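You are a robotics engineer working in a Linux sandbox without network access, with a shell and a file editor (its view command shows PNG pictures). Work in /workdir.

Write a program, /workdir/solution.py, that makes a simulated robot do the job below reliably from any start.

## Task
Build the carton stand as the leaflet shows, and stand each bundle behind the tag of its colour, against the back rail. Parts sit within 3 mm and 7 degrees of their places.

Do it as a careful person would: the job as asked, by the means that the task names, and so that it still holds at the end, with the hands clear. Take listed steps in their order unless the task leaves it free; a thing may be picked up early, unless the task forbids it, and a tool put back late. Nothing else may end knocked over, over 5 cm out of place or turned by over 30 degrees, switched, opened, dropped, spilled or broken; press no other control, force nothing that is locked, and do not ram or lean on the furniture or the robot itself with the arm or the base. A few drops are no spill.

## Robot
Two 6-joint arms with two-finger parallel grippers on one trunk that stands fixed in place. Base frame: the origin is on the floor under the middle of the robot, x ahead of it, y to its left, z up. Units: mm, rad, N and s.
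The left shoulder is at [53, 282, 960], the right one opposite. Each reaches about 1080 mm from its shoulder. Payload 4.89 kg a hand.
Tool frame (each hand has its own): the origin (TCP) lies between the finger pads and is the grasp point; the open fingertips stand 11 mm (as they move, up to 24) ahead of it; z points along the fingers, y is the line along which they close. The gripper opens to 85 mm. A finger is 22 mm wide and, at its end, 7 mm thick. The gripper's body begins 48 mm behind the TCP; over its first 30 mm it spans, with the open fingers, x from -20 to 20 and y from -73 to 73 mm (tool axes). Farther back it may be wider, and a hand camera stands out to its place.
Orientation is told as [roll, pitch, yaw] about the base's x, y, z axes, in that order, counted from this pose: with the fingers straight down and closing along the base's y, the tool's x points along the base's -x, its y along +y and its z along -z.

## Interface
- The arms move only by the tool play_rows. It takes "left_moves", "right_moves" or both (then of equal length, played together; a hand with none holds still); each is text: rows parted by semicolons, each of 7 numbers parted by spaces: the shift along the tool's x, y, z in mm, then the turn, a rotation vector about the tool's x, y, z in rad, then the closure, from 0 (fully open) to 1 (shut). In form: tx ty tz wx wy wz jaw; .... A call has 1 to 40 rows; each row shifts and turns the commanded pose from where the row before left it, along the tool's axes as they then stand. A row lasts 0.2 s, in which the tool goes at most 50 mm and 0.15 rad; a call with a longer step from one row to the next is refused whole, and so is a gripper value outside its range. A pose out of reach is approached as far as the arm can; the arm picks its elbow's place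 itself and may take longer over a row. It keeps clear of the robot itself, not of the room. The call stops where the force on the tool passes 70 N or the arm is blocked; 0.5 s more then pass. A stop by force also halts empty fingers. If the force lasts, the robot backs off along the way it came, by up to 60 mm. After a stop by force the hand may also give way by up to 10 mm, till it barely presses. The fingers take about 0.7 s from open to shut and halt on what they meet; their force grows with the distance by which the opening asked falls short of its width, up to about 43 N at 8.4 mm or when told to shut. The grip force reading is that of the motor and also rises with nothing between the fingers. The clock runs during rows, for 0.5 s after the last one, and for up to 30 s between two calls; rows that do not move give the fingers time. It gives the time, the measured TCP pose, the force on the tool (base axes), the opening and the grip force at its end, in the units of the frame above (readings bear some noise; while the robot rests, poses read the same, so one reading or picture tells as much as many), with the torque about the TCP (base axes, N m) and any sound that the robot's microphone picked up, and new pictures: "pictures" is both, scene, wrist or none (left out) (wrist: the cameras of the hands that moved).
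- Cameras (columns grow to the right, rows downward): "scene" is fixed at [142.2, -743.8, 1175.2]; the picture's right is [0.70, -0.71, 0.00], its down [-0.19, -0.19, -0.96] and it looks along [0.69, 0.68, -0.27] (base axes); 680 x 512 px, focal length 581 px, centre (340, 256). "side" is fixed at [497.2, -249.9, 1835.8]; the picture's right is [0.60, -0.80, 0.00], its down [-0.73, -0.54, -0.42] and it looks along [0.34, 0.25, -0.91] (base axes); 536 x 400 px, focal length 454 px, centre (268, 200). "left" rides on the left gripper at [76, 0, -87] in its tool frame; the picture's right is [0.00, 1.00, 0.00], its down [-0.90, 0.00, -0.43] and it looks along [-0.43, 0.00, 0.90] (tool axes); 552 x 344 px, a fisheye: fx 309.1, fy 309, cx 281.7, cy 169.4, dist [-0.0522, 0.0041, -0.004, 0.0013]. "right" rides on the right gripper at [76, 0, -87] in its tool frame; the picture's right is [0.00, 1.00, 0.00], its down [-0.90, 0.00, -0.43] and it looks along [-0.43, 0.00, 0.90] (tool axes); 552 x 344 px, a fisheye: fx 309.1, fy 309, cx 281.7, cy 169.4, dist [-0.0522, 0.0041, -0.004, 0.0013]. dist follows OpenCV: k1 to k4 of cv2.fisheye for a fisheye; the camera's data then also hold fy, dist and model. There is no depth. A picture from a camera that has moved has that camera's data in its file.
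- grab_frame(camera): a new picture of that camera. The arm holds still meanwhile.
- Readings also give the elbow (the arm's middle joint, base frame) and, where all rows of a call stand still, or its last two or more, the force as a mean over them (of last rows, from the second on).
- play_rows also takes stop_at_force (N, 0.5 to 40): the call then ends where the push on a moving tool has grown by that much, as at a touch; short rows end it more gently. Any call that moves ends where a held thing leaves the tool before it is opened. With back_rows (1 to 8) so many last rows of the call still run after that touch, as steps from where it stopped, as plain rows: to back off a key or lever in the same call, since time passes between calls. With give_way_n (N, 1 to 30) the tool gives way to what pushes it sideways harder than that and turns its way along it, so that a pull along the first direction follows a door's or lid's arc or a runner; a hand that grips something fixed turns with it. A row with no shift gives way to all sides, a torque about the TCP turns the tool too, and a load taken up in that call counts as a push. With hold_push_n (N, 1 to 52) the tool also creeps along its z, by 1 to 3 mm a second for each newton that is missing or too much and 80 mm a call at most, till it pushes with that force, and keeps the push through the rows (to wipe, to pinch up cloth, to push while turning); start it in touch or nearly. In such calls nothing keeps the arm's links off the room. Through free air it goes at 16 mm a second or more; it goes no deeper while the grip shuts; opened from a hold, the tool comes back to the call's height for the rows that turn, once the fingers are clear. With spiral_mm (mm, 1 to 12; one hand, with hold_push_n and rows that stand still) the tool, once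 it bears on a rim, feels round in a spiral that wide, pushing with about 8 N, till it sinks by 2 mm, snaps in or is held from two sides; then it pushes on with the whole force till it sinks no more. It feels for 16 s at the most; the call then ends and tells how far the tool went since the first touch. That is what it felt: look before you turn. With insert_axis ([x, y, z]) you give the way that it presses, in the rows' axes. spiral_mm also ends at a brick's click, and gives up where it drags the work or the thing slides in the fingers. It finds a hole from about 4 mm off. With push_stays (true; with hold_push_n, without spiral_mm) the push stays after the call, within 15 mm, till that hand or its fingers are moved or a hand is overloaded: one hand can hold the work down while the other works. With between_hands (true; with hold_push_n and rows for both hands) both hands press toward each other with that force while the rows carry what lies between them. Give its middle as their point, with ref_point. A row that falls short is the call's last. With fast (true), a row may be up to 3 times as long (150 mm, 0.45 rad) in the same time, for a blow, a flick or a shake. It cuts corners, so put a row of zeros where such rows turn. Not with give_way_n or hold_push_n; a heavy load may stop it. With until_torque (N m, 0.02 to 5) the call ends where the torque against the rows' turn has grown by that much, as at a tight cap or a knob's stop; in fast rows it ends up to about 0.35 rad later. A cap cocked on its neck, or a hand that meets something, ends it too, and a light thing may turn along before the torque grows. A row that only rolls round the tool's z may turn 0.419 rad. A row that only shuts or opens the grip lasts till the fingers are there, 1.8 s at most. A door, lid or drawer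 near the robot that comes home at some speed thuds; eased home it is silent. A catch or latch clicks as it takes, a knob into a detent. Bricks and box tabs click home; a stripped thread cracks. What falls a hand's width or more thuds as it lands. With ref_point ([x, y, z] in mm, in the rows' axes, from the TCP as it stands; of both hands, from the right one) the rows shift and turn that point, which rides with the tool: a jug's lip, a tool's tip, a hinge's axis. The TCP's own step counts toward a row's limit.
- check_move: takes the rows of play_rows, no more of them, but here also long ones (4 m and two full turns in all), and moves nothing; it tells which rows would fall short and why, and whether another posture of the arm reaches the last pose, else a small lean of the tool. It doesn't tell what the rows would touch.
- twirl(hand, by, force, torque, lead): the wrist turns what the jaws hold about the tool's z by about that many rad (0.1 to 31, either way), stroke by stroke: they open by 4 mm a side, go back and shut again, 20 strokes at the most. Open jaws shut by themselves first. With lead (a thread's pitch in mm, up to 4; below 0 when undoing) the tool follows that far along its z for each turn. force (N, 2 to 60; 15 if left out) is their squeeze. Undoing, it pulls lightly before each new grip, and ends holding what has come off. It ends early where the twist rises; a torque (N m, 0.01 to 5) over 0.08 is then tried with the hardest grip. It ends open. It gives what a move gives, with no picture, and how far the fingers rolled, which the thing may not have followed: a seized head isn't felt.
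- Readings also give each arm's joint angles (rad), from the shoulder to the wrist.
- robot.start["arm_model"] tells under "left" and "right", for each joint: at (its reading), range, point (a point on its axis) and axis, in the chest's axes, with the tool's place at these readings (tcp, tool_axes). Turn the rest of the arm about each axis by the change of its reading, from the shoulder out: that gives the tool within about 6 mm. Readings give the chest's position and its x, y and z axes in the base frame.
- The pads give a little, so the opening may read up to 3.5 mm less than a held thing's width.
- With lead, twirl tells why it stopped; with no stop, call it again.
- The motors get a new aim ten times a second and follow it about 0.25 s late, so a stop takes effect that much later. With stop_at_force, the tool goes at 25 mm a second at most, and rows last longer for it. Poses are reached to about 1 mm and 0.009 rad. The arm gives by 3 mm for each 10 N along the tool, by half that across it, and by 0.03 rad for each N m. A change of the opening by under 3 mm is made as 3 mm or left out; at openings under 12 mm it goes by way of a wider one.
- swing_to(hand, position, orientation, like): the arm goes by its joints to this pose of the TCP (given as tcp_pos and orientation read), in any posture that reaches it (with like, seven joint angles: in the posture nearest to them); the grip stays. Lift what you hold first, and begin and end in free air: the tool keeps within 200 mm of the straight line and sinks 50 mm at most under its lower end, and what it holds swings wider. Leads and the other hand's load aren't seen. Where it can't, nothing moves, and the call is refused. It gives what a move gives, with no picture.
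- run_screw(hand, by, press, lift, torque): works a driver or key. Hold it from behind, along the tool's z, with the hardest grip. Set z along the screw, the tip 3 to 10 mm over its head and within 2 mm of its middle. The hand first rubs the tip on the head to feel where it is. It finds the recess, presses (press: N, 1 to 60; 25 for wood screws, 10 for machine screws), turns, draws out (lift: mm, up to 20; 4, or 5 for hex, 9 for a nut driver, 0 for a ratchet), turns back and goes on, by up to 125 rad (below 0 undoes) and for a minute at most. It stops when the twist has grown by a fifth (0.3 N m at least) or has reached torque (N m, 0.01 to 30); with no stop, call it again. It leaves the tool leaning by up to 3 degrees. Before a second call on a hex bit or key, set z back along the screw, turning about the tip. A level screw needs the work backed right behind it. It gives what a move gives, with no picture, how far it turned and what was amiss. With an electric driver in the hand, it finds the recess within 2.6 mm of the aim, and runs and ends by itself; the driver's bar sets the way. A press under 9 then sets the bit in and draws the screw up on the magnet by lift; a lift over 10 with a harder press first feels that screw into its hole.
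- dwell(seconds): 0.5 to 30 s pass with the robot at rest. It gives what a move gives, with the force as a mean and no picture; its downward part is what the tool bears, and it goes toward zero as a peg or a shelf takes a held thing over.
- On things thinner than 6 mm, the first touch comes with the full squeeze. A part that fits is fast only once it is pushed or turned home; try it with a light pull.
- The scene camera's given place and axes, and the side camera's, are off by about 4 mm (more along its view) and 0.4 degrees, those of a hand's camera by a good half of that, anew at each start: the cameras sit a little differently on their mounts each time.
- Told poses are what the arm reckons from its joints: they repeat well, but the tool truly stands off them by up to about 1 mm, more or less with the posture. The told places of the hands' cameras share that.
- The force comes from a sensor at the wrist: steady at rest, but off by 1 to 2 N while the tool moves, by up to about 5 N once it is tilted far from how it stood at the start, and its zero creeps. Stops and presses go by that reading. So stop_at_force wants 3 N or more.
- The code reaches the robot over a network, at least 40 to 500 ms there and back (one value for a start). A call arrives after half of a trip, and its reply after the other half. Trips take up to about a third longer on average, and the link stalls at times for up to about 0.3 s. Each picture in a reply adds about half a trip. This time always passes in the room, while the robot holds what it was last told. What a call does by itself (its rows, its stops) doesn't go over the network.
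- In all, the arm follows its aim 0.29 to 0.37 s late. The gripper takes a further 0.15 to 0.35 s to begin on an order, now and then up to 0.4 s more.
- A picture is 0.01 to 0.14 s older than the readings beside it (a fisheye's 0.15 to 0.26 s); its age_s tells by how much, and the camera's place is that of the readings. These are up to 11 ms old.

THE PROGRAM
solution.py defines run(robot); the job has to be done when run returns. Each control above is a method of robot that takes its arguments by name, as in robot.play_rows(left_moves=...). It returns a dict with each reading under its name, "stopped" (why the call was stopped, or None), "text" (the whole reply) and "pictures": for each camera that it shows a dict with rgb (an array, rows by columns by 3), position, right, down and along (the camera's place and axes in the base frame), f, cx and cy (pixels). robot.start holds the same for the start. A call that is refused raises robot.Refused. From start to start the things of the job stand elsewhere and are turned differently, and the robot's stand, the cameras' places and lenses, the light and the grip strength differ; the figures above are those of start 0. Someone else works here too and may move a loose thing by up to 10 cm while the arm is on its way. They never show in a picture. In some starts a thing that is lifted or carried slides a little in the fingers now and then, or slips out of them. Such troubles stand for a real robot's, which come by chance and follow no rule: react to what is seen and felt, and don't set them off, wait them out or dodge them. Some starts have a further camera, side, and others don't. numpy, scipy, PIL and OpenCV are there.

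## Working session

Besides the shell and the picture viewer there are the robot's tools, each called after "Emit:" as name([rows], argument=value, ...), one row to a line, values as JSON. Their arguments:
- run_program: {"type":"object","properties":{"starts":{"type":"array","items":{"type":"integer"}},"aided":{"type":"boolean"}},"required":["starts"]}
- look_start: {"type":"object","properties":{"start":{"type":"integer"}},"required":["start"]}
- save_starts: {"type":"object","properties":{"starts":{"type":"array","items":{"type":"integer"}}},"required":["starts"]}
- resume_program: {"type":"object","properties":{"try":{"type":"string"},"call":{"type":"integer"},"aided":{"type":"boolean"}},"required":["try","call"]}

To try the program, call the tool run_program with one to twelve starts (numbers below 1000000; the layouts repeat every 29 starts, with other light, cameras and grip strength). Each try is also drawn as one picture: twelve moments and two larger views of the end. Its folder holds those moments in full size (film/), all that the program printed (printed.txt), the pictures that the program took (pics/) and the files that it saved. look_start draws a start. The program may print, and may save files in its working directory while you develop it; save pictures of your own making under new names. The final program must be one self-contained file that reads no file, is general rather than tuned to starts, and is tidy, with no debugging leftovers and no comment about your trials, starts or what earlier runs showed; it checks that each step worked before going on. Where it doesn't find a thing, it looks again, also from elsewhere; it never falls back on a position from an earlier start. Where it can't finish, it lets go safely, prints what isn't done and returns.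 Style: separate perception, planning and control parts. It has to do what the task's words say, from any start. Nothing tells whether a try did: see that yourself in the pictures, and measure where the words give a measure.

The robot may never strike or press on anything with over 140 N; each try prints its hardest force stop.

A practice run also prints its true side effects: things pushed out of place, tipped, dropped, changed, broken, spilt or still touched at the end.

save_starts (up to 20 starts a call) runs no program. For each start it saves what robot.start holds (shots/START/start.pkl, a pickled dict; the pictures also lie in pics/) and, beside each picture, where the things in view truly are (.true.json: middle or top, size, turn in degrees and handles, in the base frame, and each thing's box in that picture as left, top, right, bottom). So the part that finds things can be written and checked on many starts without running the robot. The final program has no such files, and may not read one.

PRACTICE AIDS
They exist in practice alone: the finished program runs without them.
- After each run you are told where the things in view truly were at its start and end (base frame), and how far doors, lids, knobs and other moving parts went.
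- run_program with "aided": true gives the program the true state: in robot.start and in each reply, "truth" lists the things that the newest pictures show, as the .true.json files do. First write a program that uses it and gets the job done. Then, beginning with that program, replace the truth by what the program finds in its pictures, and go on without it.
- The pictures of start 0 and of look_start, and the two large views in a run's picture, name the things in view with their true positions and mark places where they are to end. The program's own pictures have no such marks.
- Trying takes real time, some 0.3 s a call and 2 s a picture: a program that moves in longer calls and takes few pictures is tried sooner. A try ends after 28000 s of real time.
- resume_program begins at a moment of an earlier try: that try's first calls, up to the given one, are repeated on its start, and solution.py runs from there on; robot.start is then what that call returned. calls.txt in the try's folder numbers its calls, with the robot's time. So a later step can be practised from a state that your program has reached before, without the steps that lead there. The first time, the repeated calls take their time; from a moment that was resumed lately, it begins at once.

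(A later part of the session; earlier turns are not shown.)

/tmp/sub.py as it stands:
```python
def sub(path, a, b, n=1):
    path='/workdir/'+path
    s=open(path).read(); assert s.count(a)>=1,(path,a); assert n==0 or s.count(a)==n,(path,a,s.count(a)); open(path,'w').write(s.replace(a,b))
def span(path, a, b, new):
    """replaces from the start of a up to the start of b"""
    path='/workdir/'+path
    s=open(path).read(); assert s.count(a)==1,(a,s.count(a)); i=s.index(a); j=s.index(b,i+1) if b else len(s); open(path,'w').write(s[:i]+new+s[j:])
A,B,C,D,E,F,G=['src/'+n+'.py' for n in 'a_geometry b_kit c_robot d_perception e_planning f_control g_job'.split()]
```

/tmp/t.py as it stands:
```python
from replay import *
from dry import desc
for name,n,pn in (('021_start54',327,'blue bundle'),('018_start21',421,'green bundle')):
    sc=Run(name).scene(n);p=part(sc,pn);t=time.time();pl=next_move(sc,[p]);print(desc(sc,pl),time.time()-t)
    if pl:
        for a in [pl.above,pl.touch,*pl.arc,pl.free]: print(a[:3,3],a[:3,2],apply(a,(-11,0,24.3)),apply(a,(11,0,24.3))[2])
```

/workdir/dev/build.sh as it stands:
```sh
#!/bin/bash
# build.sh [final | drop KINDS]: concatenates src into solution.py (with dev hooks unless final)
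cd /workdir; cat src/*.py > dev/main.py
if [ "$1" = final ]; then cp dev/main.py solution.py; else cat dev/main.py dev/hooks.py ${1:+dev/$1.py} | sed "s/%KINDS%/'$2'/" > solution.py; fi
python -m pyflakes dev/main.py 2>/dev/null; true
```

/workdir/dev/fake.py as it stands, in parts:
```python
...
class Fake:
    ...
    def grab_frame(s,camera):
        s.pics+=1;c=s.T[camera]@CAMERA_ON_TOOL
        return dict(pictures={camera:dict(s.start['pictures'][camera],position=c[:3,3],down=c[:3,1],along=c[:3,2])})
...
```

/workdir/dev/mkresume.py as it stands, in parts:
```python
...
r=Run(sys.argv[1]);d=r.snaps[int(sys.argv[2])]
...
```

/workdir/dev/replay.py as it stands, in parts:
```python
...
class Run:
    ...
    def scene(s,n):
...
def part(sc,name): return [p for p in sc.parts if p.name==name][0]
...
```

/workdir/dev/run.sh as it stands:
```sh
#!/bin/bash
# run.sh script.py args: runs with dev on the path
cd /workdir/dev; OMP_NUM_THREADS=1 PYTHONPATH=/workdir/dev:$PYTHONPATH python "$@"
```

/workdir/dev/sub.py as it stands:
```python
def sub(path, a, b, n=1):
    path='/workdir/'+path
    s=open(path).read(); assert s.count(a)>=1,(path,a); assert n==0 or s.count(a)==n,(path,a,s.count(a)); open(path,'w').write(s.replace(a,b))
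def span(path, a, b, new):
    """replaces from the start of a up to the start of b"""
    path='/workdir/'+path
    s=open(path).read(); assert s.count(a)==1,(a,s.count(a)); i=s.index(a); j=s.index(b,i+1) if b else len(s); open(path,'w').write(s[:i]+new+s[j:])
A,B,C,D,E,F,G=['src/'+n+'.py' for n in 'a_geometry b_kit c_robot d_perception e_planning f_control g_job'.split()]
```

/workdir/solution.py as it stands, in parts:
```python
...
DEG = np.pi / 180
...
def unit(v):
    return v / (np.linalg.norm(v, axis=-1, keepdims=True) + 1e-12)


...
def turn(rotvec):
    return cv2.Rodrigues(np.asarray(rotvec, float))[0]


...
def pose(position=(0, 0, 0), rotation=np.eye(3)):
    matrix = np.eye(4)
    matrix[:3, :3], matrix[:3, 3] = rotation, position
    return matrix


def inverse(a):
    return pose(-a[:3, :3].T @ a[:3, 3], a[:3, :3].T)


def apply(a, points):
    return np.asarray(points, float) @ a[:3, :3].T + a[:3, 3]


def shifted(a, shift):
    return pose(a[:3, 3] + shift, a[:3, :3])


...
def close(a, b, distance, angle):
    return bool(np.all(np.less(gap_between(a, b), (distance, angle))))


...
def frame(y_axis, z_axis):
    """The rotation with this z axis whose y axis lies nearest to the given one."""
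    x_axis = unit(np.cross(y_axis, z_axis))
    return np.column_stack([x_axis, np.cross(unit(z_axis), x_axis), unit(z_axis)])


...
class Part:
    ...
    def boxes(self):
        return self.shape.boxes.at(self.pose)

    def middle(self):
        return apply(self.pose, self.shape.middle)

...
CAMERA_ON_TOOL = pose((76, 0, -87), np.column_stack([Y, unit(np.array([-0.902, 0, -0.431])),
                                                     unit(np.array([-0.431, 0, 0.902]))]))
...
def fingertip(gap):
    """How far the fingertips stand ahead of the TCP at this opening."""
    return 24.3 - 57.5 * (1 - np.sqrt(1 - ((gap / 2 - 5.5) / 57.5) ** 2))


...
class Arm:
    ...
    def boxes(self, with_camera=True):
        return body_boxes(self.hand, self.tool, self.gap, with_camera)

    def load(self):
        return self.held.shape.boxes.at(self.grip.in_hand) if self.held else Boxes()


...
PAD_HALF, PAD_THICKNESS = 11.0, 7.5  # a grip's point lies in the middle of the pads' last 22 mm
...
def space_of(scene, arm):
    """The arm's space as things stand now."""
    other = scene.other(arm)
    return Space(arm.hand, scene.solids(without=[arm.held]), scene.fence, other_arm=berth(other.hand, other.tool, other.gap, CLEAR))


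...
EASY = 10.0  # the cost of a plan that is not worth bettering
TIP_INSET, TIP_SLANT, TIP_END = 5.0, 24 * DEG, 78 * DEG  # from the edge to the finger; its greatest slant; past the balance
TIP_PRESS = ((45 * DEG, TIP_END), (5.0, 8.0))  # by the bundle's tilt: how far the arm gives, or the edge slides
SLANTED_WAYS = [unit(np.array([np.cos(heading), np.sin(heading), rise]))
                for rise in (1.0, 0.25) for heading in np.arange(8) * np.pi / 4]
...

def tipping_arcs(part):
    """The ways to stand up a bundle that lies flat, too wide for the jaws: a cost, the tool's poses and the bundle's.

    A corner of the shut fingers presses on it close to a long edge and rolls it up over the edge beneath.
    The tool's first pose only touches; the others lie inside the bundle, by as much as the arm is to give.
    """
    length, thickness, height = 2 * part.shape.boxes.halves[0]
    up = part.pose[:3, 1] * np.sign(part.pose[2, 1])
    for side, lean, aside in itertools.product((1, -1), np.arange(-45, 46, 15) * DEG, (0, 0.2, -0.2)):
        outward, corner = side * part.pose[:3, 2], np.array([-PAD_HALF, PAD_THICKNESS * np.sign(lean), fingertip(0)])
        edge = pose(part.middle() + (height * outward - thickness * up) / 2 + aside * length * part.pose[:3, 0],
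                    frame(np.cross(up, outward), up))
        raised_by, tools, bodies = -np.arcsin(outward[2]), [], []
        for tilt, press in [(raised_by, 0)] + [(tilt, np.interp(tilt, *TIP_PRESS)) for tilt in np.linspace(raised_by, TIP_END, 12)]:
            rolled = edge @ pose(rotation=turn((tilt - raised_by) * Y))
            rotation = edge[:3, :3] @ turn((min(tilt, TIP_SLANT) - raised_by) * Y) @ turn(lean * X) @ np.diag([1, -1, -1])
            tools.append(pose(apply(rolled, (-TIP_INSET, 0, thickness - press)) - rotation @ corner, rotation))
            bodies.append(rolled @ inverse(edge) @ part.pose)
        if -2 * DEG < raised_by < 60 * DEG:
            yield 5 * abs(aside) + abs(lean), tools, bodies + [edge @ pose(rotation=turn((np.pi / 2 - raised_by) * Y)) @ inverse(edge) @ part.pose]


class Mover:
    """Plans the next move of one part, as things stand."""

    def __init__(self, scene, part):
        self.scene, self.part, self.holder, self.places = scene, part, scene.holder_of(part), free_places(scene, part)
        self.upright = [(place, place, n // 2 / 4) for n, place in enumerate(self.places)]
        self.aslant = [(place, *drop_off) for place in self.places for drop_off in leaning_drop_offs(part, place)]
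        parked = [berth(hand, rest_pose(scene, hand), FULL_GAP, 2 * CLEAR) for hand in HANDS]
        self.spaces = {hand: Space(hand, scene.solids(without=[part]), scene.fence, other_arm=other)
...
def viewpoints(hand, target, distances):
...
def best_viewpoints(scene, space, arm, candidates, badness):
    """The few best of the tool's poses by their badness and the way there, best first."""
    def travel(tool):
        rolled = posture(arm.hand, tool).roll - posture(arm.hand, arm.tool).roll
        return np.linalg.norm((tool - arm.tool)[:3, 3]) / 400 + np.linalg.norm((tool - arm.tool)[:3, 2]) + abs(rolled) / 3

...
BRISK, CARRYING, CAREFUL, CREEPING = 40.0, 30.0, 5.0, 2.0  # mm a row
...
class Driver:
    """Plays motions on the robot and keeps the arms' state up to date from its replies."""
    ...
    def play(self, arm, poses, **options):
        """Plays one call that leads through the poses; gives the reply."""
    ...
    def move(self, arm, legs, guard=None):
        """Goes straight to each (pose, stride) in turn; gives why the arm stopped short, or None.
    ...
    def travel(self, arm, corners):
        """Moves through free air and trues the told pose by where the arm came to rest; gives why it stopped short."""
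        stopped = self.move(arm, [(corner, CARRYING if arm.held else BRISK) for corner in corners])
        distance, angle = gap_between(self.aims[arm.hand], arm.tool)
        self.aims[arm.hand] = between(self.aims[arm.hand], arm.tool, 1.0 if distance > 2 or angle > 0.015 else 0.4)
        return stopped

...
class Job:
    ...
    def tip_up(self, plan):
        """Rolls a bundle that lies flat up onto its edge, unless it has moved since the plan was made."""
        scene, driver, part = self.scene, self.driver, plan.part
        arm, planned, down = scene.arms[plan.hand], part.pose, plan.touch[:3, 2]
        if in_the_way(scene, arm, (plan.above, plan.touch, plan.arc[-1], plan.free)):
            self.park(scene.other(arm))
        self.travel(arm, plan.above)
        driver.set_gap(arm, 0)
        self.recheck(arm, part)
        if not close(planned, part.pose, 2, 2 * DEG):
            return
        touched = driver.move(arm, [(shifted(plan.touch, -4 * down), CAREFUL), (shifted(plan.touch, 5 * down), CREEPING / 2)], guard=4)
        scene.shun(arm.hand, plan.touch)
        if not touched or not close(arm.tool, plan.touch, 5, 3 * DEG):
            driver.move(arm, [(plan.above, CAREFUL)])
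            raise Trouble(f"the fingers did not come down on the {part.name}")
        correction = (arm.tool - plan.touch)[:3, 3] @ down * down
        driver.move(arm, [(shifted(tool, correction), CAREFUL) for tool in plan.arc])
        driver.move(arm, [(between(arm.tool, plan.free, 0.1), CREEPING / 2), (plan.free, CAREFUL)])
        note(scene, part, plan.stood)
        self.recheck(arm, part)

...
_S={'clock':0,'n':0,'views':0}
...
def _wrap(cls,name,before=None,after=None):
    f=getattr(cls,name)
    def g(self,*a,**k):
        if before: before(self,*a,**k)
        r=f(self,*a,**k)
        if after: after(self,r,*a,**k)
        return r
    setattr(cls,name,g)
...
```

Emit:
resume_program(try="021_start54", call=326)

```text
start 54: the program ran to its end; ended at 873 s after 2 calls; force stops 0; side effects: none; picture: runs/022_start54/film.png
truly, at the start (base frame, mm): stand base middle [785.0, -70.0, 778.0], turned -90.0 degrees; wire hoop middle [805.0, 290.0, 805.0], turned -90.0 degrees; wire hoop middle [805.0, 245.0, 805.0], turned -90.0 degrees; wire hoop middle [805.0, 200.0, 805.0], turned -90.0 degrees; wire hoop middle [805.0, 155.0, 805.0], turned -90.0 degrees; wire hoop middle [805.0, 110.0, 805.0], turned -90.0 degrees; back rail middle [620.0, -70.0, 772.0], turned -90.0 degrees; green size tag middle [675.0, 167.0, 787.0], turned -90.0 degrees; green-banded bundle middle [775.0, -311.0, 808.0], turned -90.0 degrees; blue size tag middle [675.0, 295.0, 787.0], turned -90.0 degrees; blue-banded bundle middle [775.0, -443.0, 813.0], turned -90.0 degrees; orange size tag middle [675.0, 103.0, 787.0], turned -90.0 degrees; orange-banded bundle middle [775.0, -245.0, 819.0], turned -90.0 degrees; red size tag middle [675.0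, 231.0, 787.0], turned -90.0 degrees; red-banded bundle middle [775.0, -377.0, 826.0], turned -90.0 degrees; tag holder middle [675.0, 199.0, 767.0], turned -90.0 degrees
truly, at the end (base frame, mm): stand base middle [785.0, -70.0, 778.0], turned -90.0 degrees; wire hoop middle [810.0, 34.0, 803.0], turned -90.0 degrees; wire hoop middle [810.0, -18.0, 803.0], turned -90.0 degrees; wire hoop middle [811.0, -72.0, 803.0], turned -90.0 degrees; wire hoop middle [811.0, -124.0, 803.0], turned -90.0 degrees; wire hoop middle [811.0, -174.0, 803.0], turned -90.0 degrees; back rail middle [898.0, -70.0, 794.0], turned -90.0 degrees; green size tag middle [680.0, 8.0, 785.0], turned -90.0 degrees; green-banded bundle middle [826.0, 6.0, 830.0], turned -90.0 degrees; blue size tag middle [679.0, -45.0, 785.0], turned -90.0 degrees; blue-banded bundle middle [801.0, -257.0, 786.0], turned 96.0 degrees; orange size tag middle [679.0, -96.0, 785.0], turned -90.0 degrees; orange-banded bundle middle [806.0, -97.0, 841.0], turned -90.0 degrees; red size tag middle [679.0, -149.0, 785.0], turned -90.0 degrees; red-banded bundle middle [796.0, -149.0, 848.0], turned -90.0 degrees; stand board middle [755.0, -70.0, 754.0], turned -90.0 degrees
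[  2] TIP  blue bundle right cost 1.2 touch [ 807. -323.  814.] z [-0.02  0.21 -0.98] end [ 809. -349.  787.] stood [ 806. -322.  759.] cpu 0.9
Traceback (most recent call last):
  File "solution.py", line 2254, in run
    try: _run(robot)
         ~~~~^^^^^^^
  File "solution.py", line 2171, in run
    done = job.build()
  File "solution.py", line 2141, in build
    if not self.advance():
           ~~~~~~~~~~~~^^
  File "solution.py", line 2130, in advance
    {Pick: self.pick, Tip: self.tip_up, Pass: self.hand_over, Put: self.put}[type(plan)](plan)
    ~~~~~~~~~~~~~~~~~~~~~~~~~~~~~~~~~~~~~~~~~~~~~~~~~~~~~~~~~~~~~~~~~~~~~~~~~~~~~~~~~~~~^^^^^^
  File "solution.py", line 2041, in tip_up
    self.travel(arm, plan.above)
    ~~~~~~~~~~~^^^^^^^^^^^^^^^^^
  File "solution.py", line 1875, in travel
    stopped = self.driver.travel(arm, corners)
  File "solution.py", line 1813, in travel
    stopped = self.move(arm, [(corner, CARRYING if arm.held else BRISK) for corner in corners])
  File "solution.py", line 1806, in move
    stopped = self.play(arm, poses[first:first + ROWS_PER_CALL], **options)["stopped"]
              ~~~~~~~~~^^^^^^^^^^^^^^^^^^^^^^^^^^^^^^^^^^^^^^^^^^^^^^^^^^^^
  File "solution.py", line 2270, in _droplay
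    _S['rng']=rng=np.random.default_rng(int(self.robot.start['pictures']['left']['rgb'].sum())%1000003)
                                            ~~~~~~~~~~~~~~~~~~~~~~~~~~~~^^^^^^^^
KeyError: 'left'
[  2] END cpu 2 clock 0
```

```bash
cd /workdir/dev; ./build.sh; ./run.sh mkresume.py 021_start54 327 skip; grep -c _droplay ../solution.py
```

```text
0
```

Emit:
resume_program(try="021_start54", call=326)

```text
start 54: the program ran to its end; ended at 1318 s after 172 calls; force stops 0; side effects: none; picture: runs/023_start54/film.png
truly, at the start (base frame, mm): stand base middle [785.0, -70.0, 778.0], turned -90.0 degrees; wire hoop middle [805.0, 290.0, 805.0], turned -90.0 degrees; wire hoop middle [805.0, 245.0, 805.0], turned -90.0 degrees; wire hoop middle [805.0, 200.0, 805.0], turned -90.0 degrees; wire hoop middle [805.0, 155.0, 805.0], turned -90.0 degrees; wire hoop middle [805.0, 110.0, 805.0], turned -90.0 degrees; back rail middle [620.0, -70.0, 772.0], turned -90.0 degrees; green size tag middle [675.0, 167.0, 787.0], turned -90.0 degrees; green-banded bundle middle [775.0, -311.0, 808.0], turned -90.0 degrees; blue size tag middle [675.0, 295.0, 787.0], turned -90.0 degrees; blue-banded bundle middle [775.0, -443.0, 813.0], turned -90.0 degrees; orange size tag middle [675.0, 103.0, 787.0], turned -90.0 degrees; orange-banded bundle middle [775.0, -245.0, 819.0], turned -90.0 degrees; red size tag middle [675.0, 231.0, 787.0], turned -90.0 degrees; red-banded bundle middle [775.0, -377.0, 826.0], turned -90.0 degrees; tag holder middle [675.0, 199.0, 767.0], turned -90.0 degrees
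truly, at the end (base frame, mm): stand base middle [785.0, -70.0, 778.0], turned -90.0 degrees; wire hoop middle [811.0, 34.0, 803.0], turned -90.0 degrees; wire hoop middle [810.0, -18.0, 803.0], turned -90.0 degrees; wire hoop middle [811.0, -72.0, 803.0], turned -90.0 degrees; wire hoop middle [811.0, -124.0, 803.0], turned -90.0 degrees; wire hoop middle [811.0, -174.0, 803.0], turned -90.0 degrees; back rail middle [898.0, -70.0, 794.0], turned -90.0 degrees; green size tag middle [680.0, 8.0, 785.0], turned -90.0 degrees; green-banded bundle middle [826.0, 7.0, 830.0], turned -90.0 degrees; blue size tag middle [679.0, -45.0, 785.0], turned -90.0 degrees; blue-banded bundle middle [816.0, -240.0, 788.0], turned 90.0 degrees; orange size tag middle [679.0, -96.0, 785.0], turned -90.0 degrees; orange-banded bundle middle [806.0, -97.0, 841.0], turned -90.0 degrees; red size tag middle [679.0, -149.0, 785.0], turned -90.0 degrees; red-banded bundle middle [796.0, -149.0, 848.0], turned -90.0 degrees; tag holder middle [675.0, 199.0, 767.0], turned -90.0 degrees
[  2] TIP  blue bundle right cost 1.2 touch [ 807. -323.  814.] z [-0.02  0.21 -0.98] end [ 809. -349.  787.] stood [ 806. -322.  759.] cpu 1.0
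Looking again: the blue bundle is not where it was thought to be.
[ 33] TIP  blue bundle right cost 1.6 touch [ 803. -316.  818.] z [-0.26  0.13 -0.96] end [ 809. -344.  790.] stood [ 806. -316.  761.] cpu 0.9
Looking again: the fingers did not come down on the blue bundle.
[ 51] TIP  blue bundle right cost 1.6 touch [ 805. -316.  818.] z [ 0.25  0.22 -0.94] end [ 811. -343.  790.] stood [ 805. -316.  761.] cpu 0.9
Looking again: the fingers did not come down on the blue bundle.
[ 69] TIP  blue bundle right cost 2.2 touch [ 832. -310.  818.] z [-0.    0.18 -0.98] end [ 838. -337.  790.] stood [ 805. -315.  761.] cpu 0.8
Looking again: the fingers did not come down on the blue bundle.
[ 87] TIP  blue bundle right cost 2.2 touch [ 775. -320.  816.] z [-0.    0.18 -0.98] end [ 780. -347.  788.] stood [ 805. -315.  761.] cpu 0.9
Looking again: the blue bundle is not where it was thought to be.
[115] TIP  blue bundle right cost 2.5 touch [ 833. -314.  817.] z [ 0.25  0.21 -0.94] end [ 836. -340.  789.] stood [ 804. -315.  760.] cpu 1.0
Looking again: the fingers did not come down on the blue bundle.
[134] TIP  blue bundle right cost 2.6 touch [ 775. -318.  817.] z [ 0.25  0.21 -0.94] end [ 778. -345.  789.] stood [ 803. -315.  760.] cpu 1.0
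Looking again: the blue bundle is not where it was thought to be.
[162] TIP  blue bundle right cost 1.5 touch [ 806. -317.  815.] z [ 0.26  0.2  -0.95] end [ 806. -343.  788.] stood [ 805. -315.  759.] cpu 1.0
Looking again: the blue bundle is not where it was thought to be.
Not done: blue bundle.
[172] END cpu 49 clock 1318
```

```bash
cd /workdir; grep -v -e "fit " -e "PART" runs/023_start54/log.txt | cut -c1-330 | sed -n '1,10p;22,30p'; grep "PART blue bundle" runs/023_start54/log.txt | cut -c1-120; grep "fit bundle blue" runs/023_start54/log.txt | head -8 | cut -c1-170; dev/run.sh replay.py 023_start54 5 9
```

```text
[  2     0s] TIP  blue bundle right cost 1.2 touch [ 807. -323.  814.] z [-0.02  0.21 -0.98] end [ 809. -349.  787.] stood [ 806. -322.  759.] cpu 1.0
[  3   879s]    play right 17  at [ 807.1 -333.1  862.2] err [-0.71  0.28 -0.99 -0.29  0.32  0.14] F [-0.4 -1.3  0.8] gap 27.5 0.0  
[  4   881s]    play right 3  at [ 807.1 -333.2  862.4] err [-0.43  0.07 -0.39 -0.18  0.19 -0.03] F [-0.6 -1.4  0.9] gap 0.0 23.3  
[  6   886s]    play right 20 {'stop_at_force': 4} at [ 805.7 -322.8  813.5] err [-0.82 -0.79  4.11  0.09 -0.03  0.06] F [-0.2 -1.2  1.8] gap 0.0 23.7 stopped in row 19 (right hand): the force on the tool changed by as much as was asked; the commanded pose now lies on the row's li 
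[  7   891s]    play right 20  at [ 809.1 -349.3  785.3] err [-0.08 -0.28 -0.43  0.05  0.11 -0.08] F [-0.6 -2.6  1. ] gap 0.0 23.2  
[  8   896s]    play right 16  at [ 811.7 -369.5  832.3] err [ 0.33 -0.08  0.08  0.05  0.11 -0.08] F [-1.  -2.9  0.7] gap 0.0 23.0  
[  9   896s] PICK blue bundle   right cost 11.3 site [ 0.  0. 97.] w34 tilt 16 roll  -19 str 660 room 9.0 open 52 at [ 804. -313.  870.] cpu 0.6
[ 10   902s]    play right 21  at [ 805.9 -326.9  918.1] err [ 0.41  0.11  0.28  0.03  0.33 -0.18] F [-0.3 -2.2  0.5] gap 0.0 23.5  
[ 11   905s]    play right 3  at [ 805.9 -326.9  918.1] err [ 0.24  0.07  0.17  0.02  0.2  -0.11] F [-0.7 -2.1  0.6] gap 52.0 0.1  
[ 12   905s] TROUBLE the blue bundle is not where it was thought to be
[ 33   948s] TIP  blue bundle right cost 1.6 touch [ 803. -316.  818.] z [-0.26  0.13 -0.96] end [ 809. -344.  790.] stood [ 806. -316.  761.] cpu 0.9
[ 34   956s]    play right 6  at [ 815.9 -323.3  865.8] err [-0.17 -0.36 -0.33  0.1  -0.01  0.08] F [-0.4 -1.7  0.5] gap 52.0 0.0  
[ 35   959s]    play right 3  at [ 815.8 -323.5  866. ] err [-0.2  -0.42  0.    0.06 -0.01  0.05] F [-0.1 -1.3  0.5] gap 0.0 22.7  
[ 37   965s]    play right 20 {'stop_at_force': 4} at [ 802.2 -316.4  814.3] err [ 0.32 -0.66  0.82  0.1  -0.01  0.08] F [ 0.4 -2.9  2. ] gap 0.0 23.4  
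[ 38   968s]    play right 12  at [ 815.9 -323.5  866.3] err [-0.17 -0.56  0.17  0.1  -0.01  0.08] F [-0.4 -1.4  0.2] gap 0.0 23.3  
[ 38   968s] TROUBLE the fingers did not come down on the blue bundle
[ 39   971s]    play right 6  at [ 815.6 -323.6  967.8] err [-0.3  -0.1  -0.14 -0.    0.    0.  ] F [-0.4 -1.5  0.1] gap 0.0 23.6  
[ 40   975s]    play left 16  at [684.  -29.1 972. ] err [0.1  0.06 0.37 0.11 0.1  0.14] F [-0.3  0.3  1. ] gap 23.9 0.1  
[ 42   979s]    play left 10  at [713.7 210.6 972.7] err [-0.2  -0.24  1.07 -0.    0.1   0.11] F [-0.7 -0.2  1.1] gap 23.9 0.2  
[ 33   948s] PART blue bundle [ 802.89 -302.62  777.96   12.27 -110.13 -132.83]  
[ 51   994s] PART blue bundle [ 802.42 -302.17  777.99   11.98 -110.3  -132.97]  
[ 69  1039s] PART blue bundle [ 802.19 -301.87  778.06   11.84 -110.36 -132.99]  
[ 87  1084s] PART blue bundle [ 801.92 -301.66  778.15   11.81 -110.42 -133.15]  
[115  1157s] PART blue bundle [ 802.37 -301.89  776.67    5.58 -111.68 -136.69]  
[134  1208s] PART blue bundle [ 801.97 -301.59  776.76    5.63 -111.72 -136.67]  
[162  1281s] PART blue bundle [ 805.39 -302.08  775.45    1.24  112.59  139.72]  
[  5   881s]    fit bundle blue [5] sup 1.00 n 105 moved [-0.02 -0.16  0.12 -0.03 -0.   -0.13] to [ 805.07 -308.88  775.52]
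[  9   896s]    fit bundle blue [9] sup 0.87 n 39 moved [-6.51 36.11  2.41  0.12 -0.09  4.43] to [ 799.88 -286.01  760.35]
[  9   896s]    fit bundle blue [9] sup 0.92 n 51 moved [-7.11 38.94  7.02 16.09  1.44  5.86] to [ 799.28 -283.18  764.96]
[ 33   948s]    fit bundle blue [31, 23, 33, 29] sup 0.99 n 569 moved [ 0.31  1.38 -3.03  3.21 -0.37  0.4 ] to [ 802.89 -302.62  777.96]
[ 36   959s]    fit bundle blue [36] sup 1.00 n 97 moved [ 0.14  0.01  0.1  -0.05 -0.03  0.01] to [ 803.03 -302.61  778.06]
[ 51   994s]    fit bundle blue [41, 51, 47, 49] sup 1.00 n 446 moved [-0.61  0.44 -0.07  0.02  0.05 -0.29] to [ 802.42 -302.17  777.99]
[ 54  1005s]    fit bundle blue [54] sup 1.00 n 98 moved [-0.27  0.02  0.1  -0.03 -0.02 -0.05] to [ 802.15 -302.15  778.09]
[ 69  1039s]    fit bundle blue [65, 63, 59, 61] sup 0.99 n 446 moved [ 0.04  0.28 -0.02  0.01  0.06 -0.05] to [ 802.19 -301.87  778.06]
```

```bash
cd /workdir/dev; cat > x_tip.py <<'EOF'

_move=Driver.move
def _xmove(self,arm,legs,guard=None):
    if len(legs)<10: return _move(self,arm,legs,guard)
    for leg in legs:
        _move(self,arm,[leg]);r=self.robot.grab_frame(camera='left')
        t=[t for t in r.get('truth',[]) if _S['name'] in t['name']]
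        print('aim',apply(leg[0],(-11,0,24.3)),'err',(arm.tool-leg[0])[:3,3],'F',arm.force,[(q['centre'],q.get('foot_top_z'),q.get('tilt')) for q in t])
    raise KeyError
Driver.move=_xmove
def _xb(self,plan):
    _S['name']=plan.part.shape.tint+'-';m=plan.part.middle()
    l=self.scene.arms['left'];print(plan.part.pose)
    self.travel(self.scene.arms['right'],plan.above)
    tools=best_viewpoints(self.scene,space_of(self.scene,l),l,viewpoints('left',plan.touch[:3,3],(220,260,300)),lambda t:8*abs(unit(apply(t,CAMERA_ON_TOOL[:3,3])-plan.touch[:3,3])[1])-4*t[2,2])
    self.travel(l,*tools,slack=25)
_wrap(Job,'tip_up',before=_xb)
EOF
./build.sh; ./run.sh mkresume.py 021_start54 327 skip; cat x_tip.py >> ../solution.py; python -c "
import json,glob
print(json.load(open(glob.glob('/workdir/shots/3/pics/*left.true.json')[0])).__repr__()[:900])"
```

```text
{'time_s': 0.0, 'things': [{'name': 'stand base', 'centre': [801.0, -32.0, 778.0], 'size': [250.0, 250.0, 40.0], 'yaw': -89.0, 'tilt': 0, 'foot_top_z': [758.0, 798.0], 'box': [17, 104, 145, 247]}, {'name': 'wire hoop', 'centre': [817.0, 329.0, 805.0], 'size': [6.0, 98.0, 86.0], 'yaw': -89.0, 'tilt': 0, 'foot_top_z': [762.0, 848.0], 'box': [264, 169, 271, 245]}, {'name': 'wire hoop', 'centre': [817.0, 284.0, 805.0], 'size': [6.0, 98.0, 86.0], 'yaw': -89.0, 'tilt': 0, 'foot_top_z': [762.0, 848.0], 'box': [228, 169, 243, 244]}, {'name': 'wire hoop', 'centre': [818.0, 239.0, 805.0], 'size': [6.0, 98.0, 86.0], 'yaw': -89.0, 'tilt': 0, 'foot_top_z': [762.0, 848.0], 'box': [195, 169, 215, 244]}, {'name': 'wire hoop', 'centre': [818.0, 194.0, 805.0], 'size': [6.0, 98.0, 86.0], 'yaw': -89.0, 'tilt': 0, 'foot_top_z': [762.0, 848.0], 'box': [163, 171, 189, 234]}, {'name': 'wire hoop', 'centre': [81
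```

Emit:
resume_program(try="021_start54", call=326, aided=true)

```text
start 54: the program ran to its end; ended at 920 s after 32 calls; force stops 0; side effects: none; picture: runs/024_start54/film.png
truly, at the start (base frame, mm): stand base middle [785.0, -70.0, 778.0], turned -90.0 degrees; wire hoop middle [805.0, 290.0, 805.0], turned -90.0 degrees; wire hoop middle [805.0, 245.0, 805.0], turned -90.0 degrees; wire hoop middle [805.0, 200.0, 805.0], turned -90.0 degrees; wire hoop middle [805.0, 155.0, 805.0], turned -90.0 degrees; wire hoop middle [805.0, 110.0, 805.0], turned -90.0 degrees; back rail middle [620.0, -70.0, 772.0], turned -90.0 degrees; green size tag middle [675.0, 167.0, 787.0], turned -90.0 degrees; green-banded bundle middle [775.0, -311.0, 808.0], turned -90.0 degrees; blue size tag middle [675.0, 295.0, 787.0], turned -90.0 degrees; blue-banded bundle middle [775.0, -443.0, 813.0], turned -90.0 degrees; orange size tag middle [675.0, 103.0, 787.0], turned -90.0 degrees; orange-banded bundle middle [775.0, -245.0, 819.0], turned -90.0 degrees; red size tag middle [675.0, 231.0, 787.0], turned -90.0 degrees; red-banded bundle middle [775.0, -377.0, 826.0], turned -90.0 degrees; tag holder middle [675.0, 199.0, 767.0], turned -90.0 degrees
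truly, at the end (base frame, mm): stand base middle [785.0, -70.0, 778.0], turned -90.0 degrees; wire hoop middle [811.0, 34.0, 803.0], turned -90.0 degrees; wire hoop middle [810.0, -18.0, 803.0], turned -90.0 degrees; wire hoop middle [811.0, -72.0, 803.0], turned -90.0 degrees; wire hoop middle [811.0, -124.0, 803.0], turned -90.0 degrees; wire hoop middle [811.0, -174.0, 803.0], turned -90.0 degrees; back rail middle [898.0, -70.0, 794.0], turned -90.0 degrees; green size tag middle [680.0, 8.0, 785.0], turned -90.0 degrees; green-banded bundle middle [826.0, 7.0, 830.0], turned -90.0 degrees; blue size tag middle [679.0, -45.0, 785.0], turned -90.0 degrees; blue-banded bundle middle [808.0, -249.0, 786.0], turned 90.0 degrees; orange size tag middle [679.0, -96.0, 785.0], turned -90.0 degrees; orange-banded bundle middle [806.0, -97.0, 841.0], turned -90.0 degrees; red size tag middle [679.0, -149.0, 785.0], turned -90.0 degrees; red-banded bundle middle [796.0, -149.0, 848.0], turned -90.0 degrees; stand board middle [755.0, -70.0, 754.0], turned -90.0 degrees
 stood [ 806. -322.  759.] cpu 1.0
[[  -0.99    0.02   -0.1   805.08]
 [  -0.1    -0.21    0.97 -308.72]
 [   0.      0.98    0.21  775.39]
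 [   0.      0.      0.      1.  ]]
aim [ 804.86 -306.15  787.27] err [-0.2  -1.03  4.35] F [-3.5 -4.6 10.3] [([801.0, -256.0, 786.0], [758.0, 814.0], 102)]
aim [ 805.16 -309.17  787.  ] err [-0.12 -0.45  4.49] F [-3.2 -4.3 11. ] [([801.0, -258.0, 790.0], [758.0, 822.0], 106)]
aim [ 805.46 -312.15  786.41] err [ 0.29 -1.62  4.37] F [-2.7 -4.5  9.3] [([802.0, -263.0, 796.0], [758.0, 834.0], 114)]
aim [ 805.75 -315.08  785.5 ] err [ 0.4  -1.19  4.28] F [-2.6 -4.3  9.5] [([803.0, -266.0, 799.0], [758.0, 840.0], 119)]
aim [ 806.04 -317.89  784.28] err [ 0.61 -1.68  4.39] F [-3.1 -5.4  9.9] [([803.0, -270.0, 803.0], [758.0, 848.0], 125)]
aim [ 806.3  -320.57  782.78] err [ 0.45 -0.3  -0.1 ] F [-0.6 -2.8  3. ] [([808.0, -271.0, 809.0], [758.0, 860.0], 135)]
aim [ 806.53 -322.87  780.82] err [ 0.22  0.5  -0.64] F [-1.2 -2.1  1.5] [([808.0, -249.0, 786.0], [758.0, 814.0], 102)]
aim [ 806.71 -324.72  778.49] err [-0.36  0.55 -0.02] F [-0.6 -2.2  1.5] [([808.0, -249.0, 786.0], [758.0, 814.0], 102)]
aim [ 806.86 -326.29  776.03] err [-0.01  0.11 -0.26] F [-0.7 -2.7  1.4] [([808.0, -249.0, 786.0], [758.0, 814.0], 102)]
aim [ 806.98 -327.56  773.47] err [ 0.47  0.49 -0.39] F [-1.  -2.7  1.4] [([808.0, -249.0, 786.0], [758.0, 814.0], 102)]
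aim [ 807.07 -328.54  770.84] err [-0.02  0.07  0.33] F [-1.  -2.4  1.1] [([808.0, -249.0, 786.0], [758.0, 814.0], 102)]
aim [ 807.14 -329.23  768.18] err [-0.09  0.76 -0.2 ] F [-0.7 -2.6  0.7] [([808.0, -249.0, 786.0], [758.0, 814.0], 102)]
Traceback (most recent call last):
  File "solution.py", line 2254, in run
    try: _run(robot)
         ~~~~^^^^^^^
  File "solution.py", line 2171, in run
    done = job.build()
  File "solution.py", line 2141, in build
    if not self.advance():
           ~~~~~~~~~~~~^^
  File "solution.py", line 2130, in advance
    {Pick: self.pick, Tip: self.tip_up, Pass: self.hand_over, Put: self.put}[type(plan)](plan)
    ~~~~~~~~~~~~~~~~~~~~~~~~~~~~~~~~~~~~~~~~~~~~~~~~~~~~~~~~~~~~~~~~~~~~~~~~~~~~~~~~~~~~^^^^^^
  File "solution.py", line 2223, in g
    r=f(self,*a,**k)
  File "solution.py", line 2052, in tip_up
    driver.move(arm, [(shifted(tool, correction), CAREFUL) for tool in plan.arc])
    ~~~~~~~~~~~^^^^^^^^^^^^^^^^^^^^^^^^^^^^^^^^^^^^^^^^^^^^^^^^^^^^^^^^^^^^^^^^^^
  File "solution.py", line 2294, in _xmove
    raise KeyError
KeyError
[ 20] END cpu 2 clock 919
```

```bash
cd /workdir; cat > /tmp/p.py <<'EOF'
from sub import *
span(E,"def tipping_arcs(part):","class Mover:",'''def tipping_arcs(part):
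    """The ways to stand up a bundle that lies flat, too wide for the jaws: a cost, the tool's poses and the bundle's.

    A corner of the shut fingers presses on it close to a long edge and rolls it up over the edge beneath, which
    later slides in under it. The tool's first pose only touches; the others lie lower by as much as the arm is to give.
    """
    length, thickness, height = 2 * part.shape.boxes.halves[0]
    up = part.pose[:3, 1] * np.sign(part.pose[2, 1])
    for side, lean, aside in itertools.product((1, -1), np.arange(-45, 46, 15) * DEG, (0, 0.2, -0.2)):
        outward, corner = side * part.pose[:3, 2], np.array([-PAD_HALF, PAD_THICKNESS * np.sign(lean), fingertip(0)])
        edge = pose(part.middle() + (height * outward - thickness * up) / 2 + aside * length * part.pose[:3, 0],
                    frame(np.cross(up, outward), up))
        first, tools, bodies = -np.arcsin(outward[2]), [], []
        level = edge @ pose(rotation=turn(-first * Y))
        for tilt, give in [(first, 0), *((tilt, TIP_GIVE) for tilt in np.linspace(first, TIP_END, 10)), (np.pi / 2, 0)]:
            rolled = level @ pose(-TIP_SLIDE * X * np.interp(tilt, (max(first, 30 * DEG), TIP_END), (0, 1)), turn(tilt * Y))
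            rotation = level[:3, :3] @ turn(min(tilt, TIP_SLANT) * Y) @ turn(lean * X) @ np.diag([1, -1, -1])
            tools.append(pose(apply(rolled, (-TIP_INSET, 0, thickness)) - give * Z - rotation @ corner, rotation))
            bodies.append(rolled @ inverse(edge) @ part.pose)
        if -2 * DEG < first < 60 * DEG:
            yield 5 * abs(aside) + abs(lean), tools[:-1], bodies


''')
span(E,"TIP_INSET, TIP_SLANT","SLANTED_WAYS = [",'''TIP_INSET, TIP_GIVE, TIP_SLIDE = 5.0, 5.0, 18.0  # from the bundle's edge to the finger; the arm's give; the lower edge's slide
TIP_SLANT, TIP_END = 24 * DEG, 72 * DEG  # the fingers' greatest slant; the tilt from which the give takes it past its balance
''')
sub(G,"(shifted(plan.touch, 5 * down), CREEPING / 2)], guard=4)","(shifted(plan.touch, 10 * down), CREEPING / 2)], guard=4)")
sub(G,"close(arm.tool, plan.touch, 5, 3 * DEG)","close(arm.tool, plan.touch, 10, 3 * DEG)")
EOF
cd dev; ./run.sh /tmp/p.py && ./build.sh; ./run.sh /tmp/t.py | head -14;  ./run.sh mkresume.py 021_start54 327 skip; sed -i 's/raise KeyError/raise SystemExit/' x_tip.py; cat x_tip.py >> ../solution.py
```

```text
TIP  blue bundle right cost 1.2 touch [ 807. -323.  814.] z [-0.02  0.21 -0.98] end [ 808. -338.  787.] stood [ 805. -304.  759.] 1.009352684020996
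[ 807.81 -333.38  863.19] [-0.02  0.21 -0.98] [ 806.17 -317.65  841.71] 837.1339897435631
[ 806.64 -323.04  814.28] [-0.02  0.21 -0.98] [ 804.99 -307.32  792.8 ] 788.228023427608
[ 806.64 -323.04  809.28] [-0.02  0.21 -0.98] [ 804.99 -307.32  787.8 ] 783.228023427608
[ 807.27 -329.34  806.83] [-0.03  0.32 -0.95] [ 805.38 -311.23  787.33] 780.284021516804
[ 807.82 -334.9   804.12] [-0.04  0.4  -0.91] [ 805.77 -315.07  786.39] 777.4459809046854
[ 808.11 -337.77  802.73] [-0.04  0.4  -0.91] [ 806.06 -317.95  785.01] 776.0592851513146
[ 808.17 -338.48  800.92] [-0.04  0.4  -0.91] [ 806.12 -318.65  783.2 ] 774.2469463627951
[ 808.21 -338.94  798.71] [-0.04  0.4  -0.91] [ 806.16 -319.12  780.98] 772.0334662695952
[ 808.23 -339.13  796.12] [-0.04  0.4  -0.91] [ 806.18 -319.31  778.4 ] 769.4487716909886
[ 808.21 -339.01  793.2 ] [-0.04  0.4  -0.91] [ 806.15 -319.18  775.48] 766.527808356357
[ 808.15 -338.52  789.98] [-0.04  0.4  -0.91] [ 806.1  -318.69  772.26] 763.3100684304319
[ 808.05 -337.65  786.51] [-0.04  0.4  -0.91] [ 806.   -317.82  768.79] 759.8390565696242
[ 810.22 -357.87  832.19] [-0.04  0.4  -0.91] [ 808.17 -338.04  814.46] 805.5161457646985
```

Emit:
resume_program(try="021_start54", call=326, aided=true)

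```text
start 54: the program ran to its end; ended at 915 s after 28 calls; force stops 0; side effects: none; picture: runs/025_start54/film.png
truly, at the start (base frame, mm): stand base middle [785.0, -70.0, 778.0], turned -90.0 degrees; wire hoop middle [805.0, 290.0, 805.0], turned -90.0 degrees; wire hoop middle [805.0, 245.0, 805.0], turned -90.0 degrees; wire hoop middle [805.0, 200.0, 805.0], turned -90.0 degrees; wire hoop middle [805.0, 155.0, 805.0], turned -90.0 degrees; wire hoop middle [805.0, 110.0, 805.0], turned -90.0 degrees; back rail middle [620.0, -70.0, 772.0], turned -90.0 degrees; green size tag middle [675.0, 167.0, 787.0], turned -90.0 degrees; green-banded bundle middle [775.0, -311.0, 808.0], turned -90.0 degrees; blue size tag middle [675.0, 295.0, 787.0], turned -90.0 degrees; blue-banded bundle middle [775.0, -443.0, 813.0], turned -90.0 degrees; orange size tag middle [675.0, 103.0, 787.0], turned -90.0 degrees; orange-banded bundle middle [775.0, -245.0, 819.0], turned -90.0 degrees; red size tag middle [675.0, 231.0, 787.0], turned -90.0 degrees; red-banded bundle middle [775.0, -377.0, 826.0], turned -90.0 degrees; tag holder middle [675.0, 199.0, 767.0], turned -90.0 degrees
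truly, at the end (base frame, mm): stand base middle [785.0, -70.0, 778.0], turned -90.0 degrees; wire hoop middle [811.0, 34.0, 803.0], turned -90.0 degrees; wire hoop middle [810.0, -18.0, 803.0], turned -90.0 degrees; wire hoop middle [811.0, -72.0, 803.0], turned -90.0 degrees; wire hoop middle [811.0, -124.0, 803.0], turned -90.0 degrees; wire hoop middle [811.0, -174.0, 803.0], turned -90.0 degrees; back rail middle [898.0, -70.0, 794.0], turned -90.0 degrees; green size tag middle [680.0, 8.0, 785.0], turned -90.0 degrees; green-banded bundle middle [826.0, 7.0, 830.0], turned -90.0 degrees; blue size tag middle [679.0, -45.0, 785.0], turned -90.0 degrees; blue-banded bundle middle [812.0, -254.0, 786.0], turned 86.0 degrees; orange size tag middle [679.0, -96.0, 785.0], turned -90.0 degrees; orange-banded bundle middle [806.0, -97.0, 841.0], turned -90.0 degrees; red size tag middle [679.0, -149.0, 785.0], turned -90.0 degrees; red-banded bundle middle [796.0, -149.0, 848.0], turned -90.0 degrees; stand board middle [755.0, -70.0, 754.0], turned -90.0 degrees
[  2] TIP  blue bundle right cost 1.2 touch [ 807. -323.  814.] z [-0.02  0.21 -0.98] end [ 808. -338.  787.] stood [ 805. -304.  759.] cpu 1.0
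[[  -0.99    0.02   -0.1   805.08]
 [  -0.1    -0.21    0.97 -308.72]
 [   0.      0.98    0.21  775.39]
 [   0.      0.      0.      1.  ]]
aim [ 804.97 -307.18  787.15] err [-0.12 -0.19  4.47] F [-4.4 -2.9 11.2] [([801.0, -256.0, 786.0], [758.0, 814.0], 102)]
aim [ 805.37 -311.09  786.67] err [-0.15 -0.4   4.43] F [-4.5 -3.8 10.4] [([801.0, -260.0, 792.0], [758.0, 826.0], 109)]
aim [ 805.75 -314.93  785.74] err [-0.   -1.24  4.34] F [-3.1 -4.  10.4] [([802.0, -265.0, 798.0], [758.0, 838.0], 117)]
aim [ 806.04 -317.81  784.35] err [ 0.21 -1.76  4.32] F [-1.8 -5.3 11. ] [([803.0, -270.0, 802.0], [758.0, 847.0], 124)]
aim [ 806.11 -318.51  782.54] err [ 0.44  0.74 -0.36] F [-1.2 -2.7  0.9] [([812.0, -254.0, 786.0], [758.0, 814.0], 102)]
aim [ 806.15 -318.98  780.33] err [ 0.7   0.01 -0.05] F [-1.1 -2.6  0.9] [([812.0, -254.0, 786.0], [758.0, 814.0], 102)]
aim [ 806.16 -319.17  777.74] err [-0.01  0.2  -0.07] F [-1.2 -2.6  1.1] [([812.0, -254.0, 786.0], [758.0, 814.0], 102)]
aim [ 806.14 -319.04  774.82] err [ 0.21 -0.13 -0.35] F [-1.3 -2.4  1.4] [([812.0, -254.0, 786.0], [758.0, 814.0], 102)]
aim [ 806.08 -318.56  771.6 ] err [-0.23  0.38  0.07] F [-1.2 -2.5  1.5] [([812.0, -254.0, 786.0], [758.0, 814.0], 102)]
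aim [ 805.98 -317.68  768.13] err [-0.13  0.61 -0.06] F [-0.9 -2.6  1.1] [([812.0, -254.0, 786.0], [758.0, 814.0], 102)]
[ 18] END cpu 2 clock 914
```

```bash
cd /workdir; cat > /tmp/p.py <<'EOF'
from sub import *
sub(E,"for tilt in np.linspace(first, TIP_END, 10))","for tilt in TIP_TILTS if tilt > first)")
sub(E,"[(first, 0), *((tilt","[(first, 0), (first, TIP_GIVE), *((tilt")
sub(E,"(max(first, 30 * DEG), TIP_END)","(max(first, 28 * DEG), TIP_TILTS[-1])")
sub(E,"TIP_SLANT, TIP_END = 24 * DEG, 72 * DEG  #","TIP_SLANT, TIP_TILTS = 24 * DEG, np.array([2, 7, 14, 21, 28, 42, 56, 67, 72]) * DEG  #")
sub(E,"5.0, 5.0, 18.0","5.0, 5.0, 40.0")
sub(G,"        driver.move(arm, [(shifted(tool, correction), CAREFUL) for tool in plan.arc])\n","        driver.play(arm, [shifted(tool, correction) for tool in (plan.arc[0], plan.arc[0], *plan.arc)])\n")
EOF
cd dev; ./run.sh /tmp/p.py && ./build.sh; ./run.sh /tmp/t.py | head -14;  ./run.sh mkresume.py 021_start54 327 skip; cat > x_tip.py <<'EOF'

def _xa(self,r,plan):
    raise SystemExit
def _xr(self,arm,part):
    r=self.driver.robot.grab_frame(camera=arm.hand)
    print('F',arm.force,[(q['centre'],q.get('foot_top_z'),q['yaw'],q.get('tilt')) for q in r.get('truth',[]) if part.shape.tint+'-' in q['name']])
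_wrap(Job,'tip_up',after=_xa)
_wrap(Job,'recheck',before=_xr)
EOF
cat x_tip.py >> ../solution.py
```

```text
TIP  blue bundle right cost 1.2 touch [ 807. -323.  814.] z [-0.02  0.21 -0.98] end [ 806. -316.  787.] stood [ 802. -282.  759.] 1.1189703941345215
[ 807.81 -333.38  863.19] [-0.02  0.21 -0.98] [ 806.17 -317.65  841.71] 837.1339897435631
[ 806.64 -323.04  814.28] [-0.02  0.21 -0.98] [ 804.99 -307.32  792.8 ] 788.228023427608
[ 806.64 -323.04  809.28] [-0.02  0.21 -0.98] [ 804.99 -307.32  787.8 ] 783.228023427608
[ 806.83 -324.95  808.63] [-0.03  0.24 -0.97] [ 805.11 -308.49  787.71] 782.3877462190775
[ 807.48 -331.46  805.8 ] [-0.04  0.36 -0.93] [ 805.52 -312.58  787.05] 779.1695322624598
[ 807.97 -336.41  803.62] [-0.04  0.4  -0.91] [ 805.92 -316.58  785.89] 776.9447102832785
[ 807.43 -331.2   799.86] [-0.04  0.4  -0.91] [ 805.38 -311.37  782.14] 773.1897292982233
[ 806.78 -324.86  794.41] [-0.04  0.4  -0.91] [ 804.73 -305.03  776.68] 767.7349237969623
[ 806.16 -318.84  789.14] [-0.04  0.4  -0.91] [ 804.11 -299.02  771.41] 762.4645839381573
[ 805.84 -315.76  786.51] [-0.04  0.4  -0.91] [ 803.79 -295.93  768.79] 759.8390737580289
[ 808.01 -335.98  832.19] [-0.04  0.4  -0.91] [ 805.96 -316.16  814.46] 805.5161629531033
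TIP  green bundle right cost 1.2 touch [ 809. -337.  816.] z [ 0.  0. -1.] end [ 809. -342.  786.] stood [ 809. -308.  758.] 1.3578293323516846
[ 809.29 -337.31  866.27] [ 0.  0. -1.] [ 809.12 -326.31  841.97] 841.9650808282761
```

Emit:
resume_program(try="021_start54", call=326, aided=true)

```text
start 54: the program ran to its end; ended at 894 s after 11 calls; force stops 1, the hardest at 70 N; side effects: none; picture: runs/026_start54/film.png
truly, at the start (base frame, mm): stand base middle [785.0, -70.0, 778.0], turned -90.0 degrees; wire hoop middle [805.0, 290.0, 805.0], turned -90.0 degrees; wire hoop middle [805.0, 245.0, 805.0], turned -90.0 degrees; wire hoop middle [805.0, 200.0, 805.0], turned -90.0 degrees; wire hoop middle [805.0, 155.0, 805.0], turned -90.0 degrees; wire hoop middle [805.0, 110.0, 805.0], turned -90.0 degrees; back rail middle [620.0, -70.0, 772.0], turned -90.0 degrees; green size tag middle [675.0, 167.0, 787.0], turned -90.0 degrees; green-banded bundle middle [775.0, -311.0, 808.0], turned -90.0 degrees; blue size tag middle [675.0, 295.0, 787.0], turned -90.0 degrees; blue-banded bundle middle [775.0, -443.0, 813.0], turned -90.0 degrees; orange size tag middle [675.0, 103.0, 787.0], turned -90.0 degrees; orange-banded bundle middle [775.0, -245.0, 819.0], turned -90.0 degrees; red size tag middle [675.0, 231.0, 787.0], turned -90.0 degrees; red-banded bundle middle [775.0, -377.0, 826.0], turned -90.0 degrees; tag holder middle [675.0, 199.0, 767.0], turned -90.0 degrees
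truly, at the end (base frame, mm): stand base middle [785.0, -70.0, 778.0], turned -90.0 degrees; wire hoop middle [810.0, 34.0, 803.0], turned -90.0 degrees; wire hoop middle [810.0, -18.0, 803.0], turned -90.0 degrees; wire hoop middle [811.0, -72.0, 803.0], turned -90.0 degrees; wire hoop middle [811.0, -124.0, 803.0], turned -90.0 degrees; wire hoop middle [811.0, -172.0, 803.0], turned -90.0 degrees; back rail middle [898.0, -70.0, 794.0], turned -90.0 degrees; green size tag middle [680.0, 8.0, 785.0], turned -90.0 degrees; green-banded bundle middle [826.0, 6.0, 830.0], turned -90.0 degrees; blue size tag middle [679.0, -45.0, 785.0], turned -90.0 degrees; blue-banded bundle middle [789.0, -234.0, 789.0], turned 90.0 degrees; orange size tag middle [679.0, -96.0, 785.0], turned -90.0 degrees; orange-banded bundle middle [806.0, -97.0, 841.0], turned -90.0 degrees; red size tag middle [679.0, -149.0, 785.0], turned -90.0 degrees; red-banded bundle middle [796.0, -148.0, 848.0], turned -89.0 degrees; stand board middle [755.0, -70.0, 754.0], turned -90.0 degrees
[  2] TIP  blue bundle right cost 1.2 touch [ 807. -323.  814.] z [-0.02  0.21 -0.98] end [ 806. -316.  787.] stood [ 802. -282.  759.] cpu 1.0
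F [-0.3 -1.3  0.7] [([801.0, -257.0, 786.0], [758.0, 814.0], 96.0, 102)]
[  7]    play right 10  at [ 808.2 -330.6  806.5] err [  2.38 -15.02  20.83   0.15  -0.25  -0.13] F [-1.3 -2.3  1.5] gap 0.0 23.5 stopped in row 10 (right hand): the force on the tool passed its limit at 70 N (the readings are from after the stop); the command ['stops so far: 1, the hardest at 70 N']
F [-1.  -2.5  0.8] [([789.0, -234.0, 789.0], [758.0, 820.0], 90.0, 102)]
[  9] END cpu 2 clock 893
```

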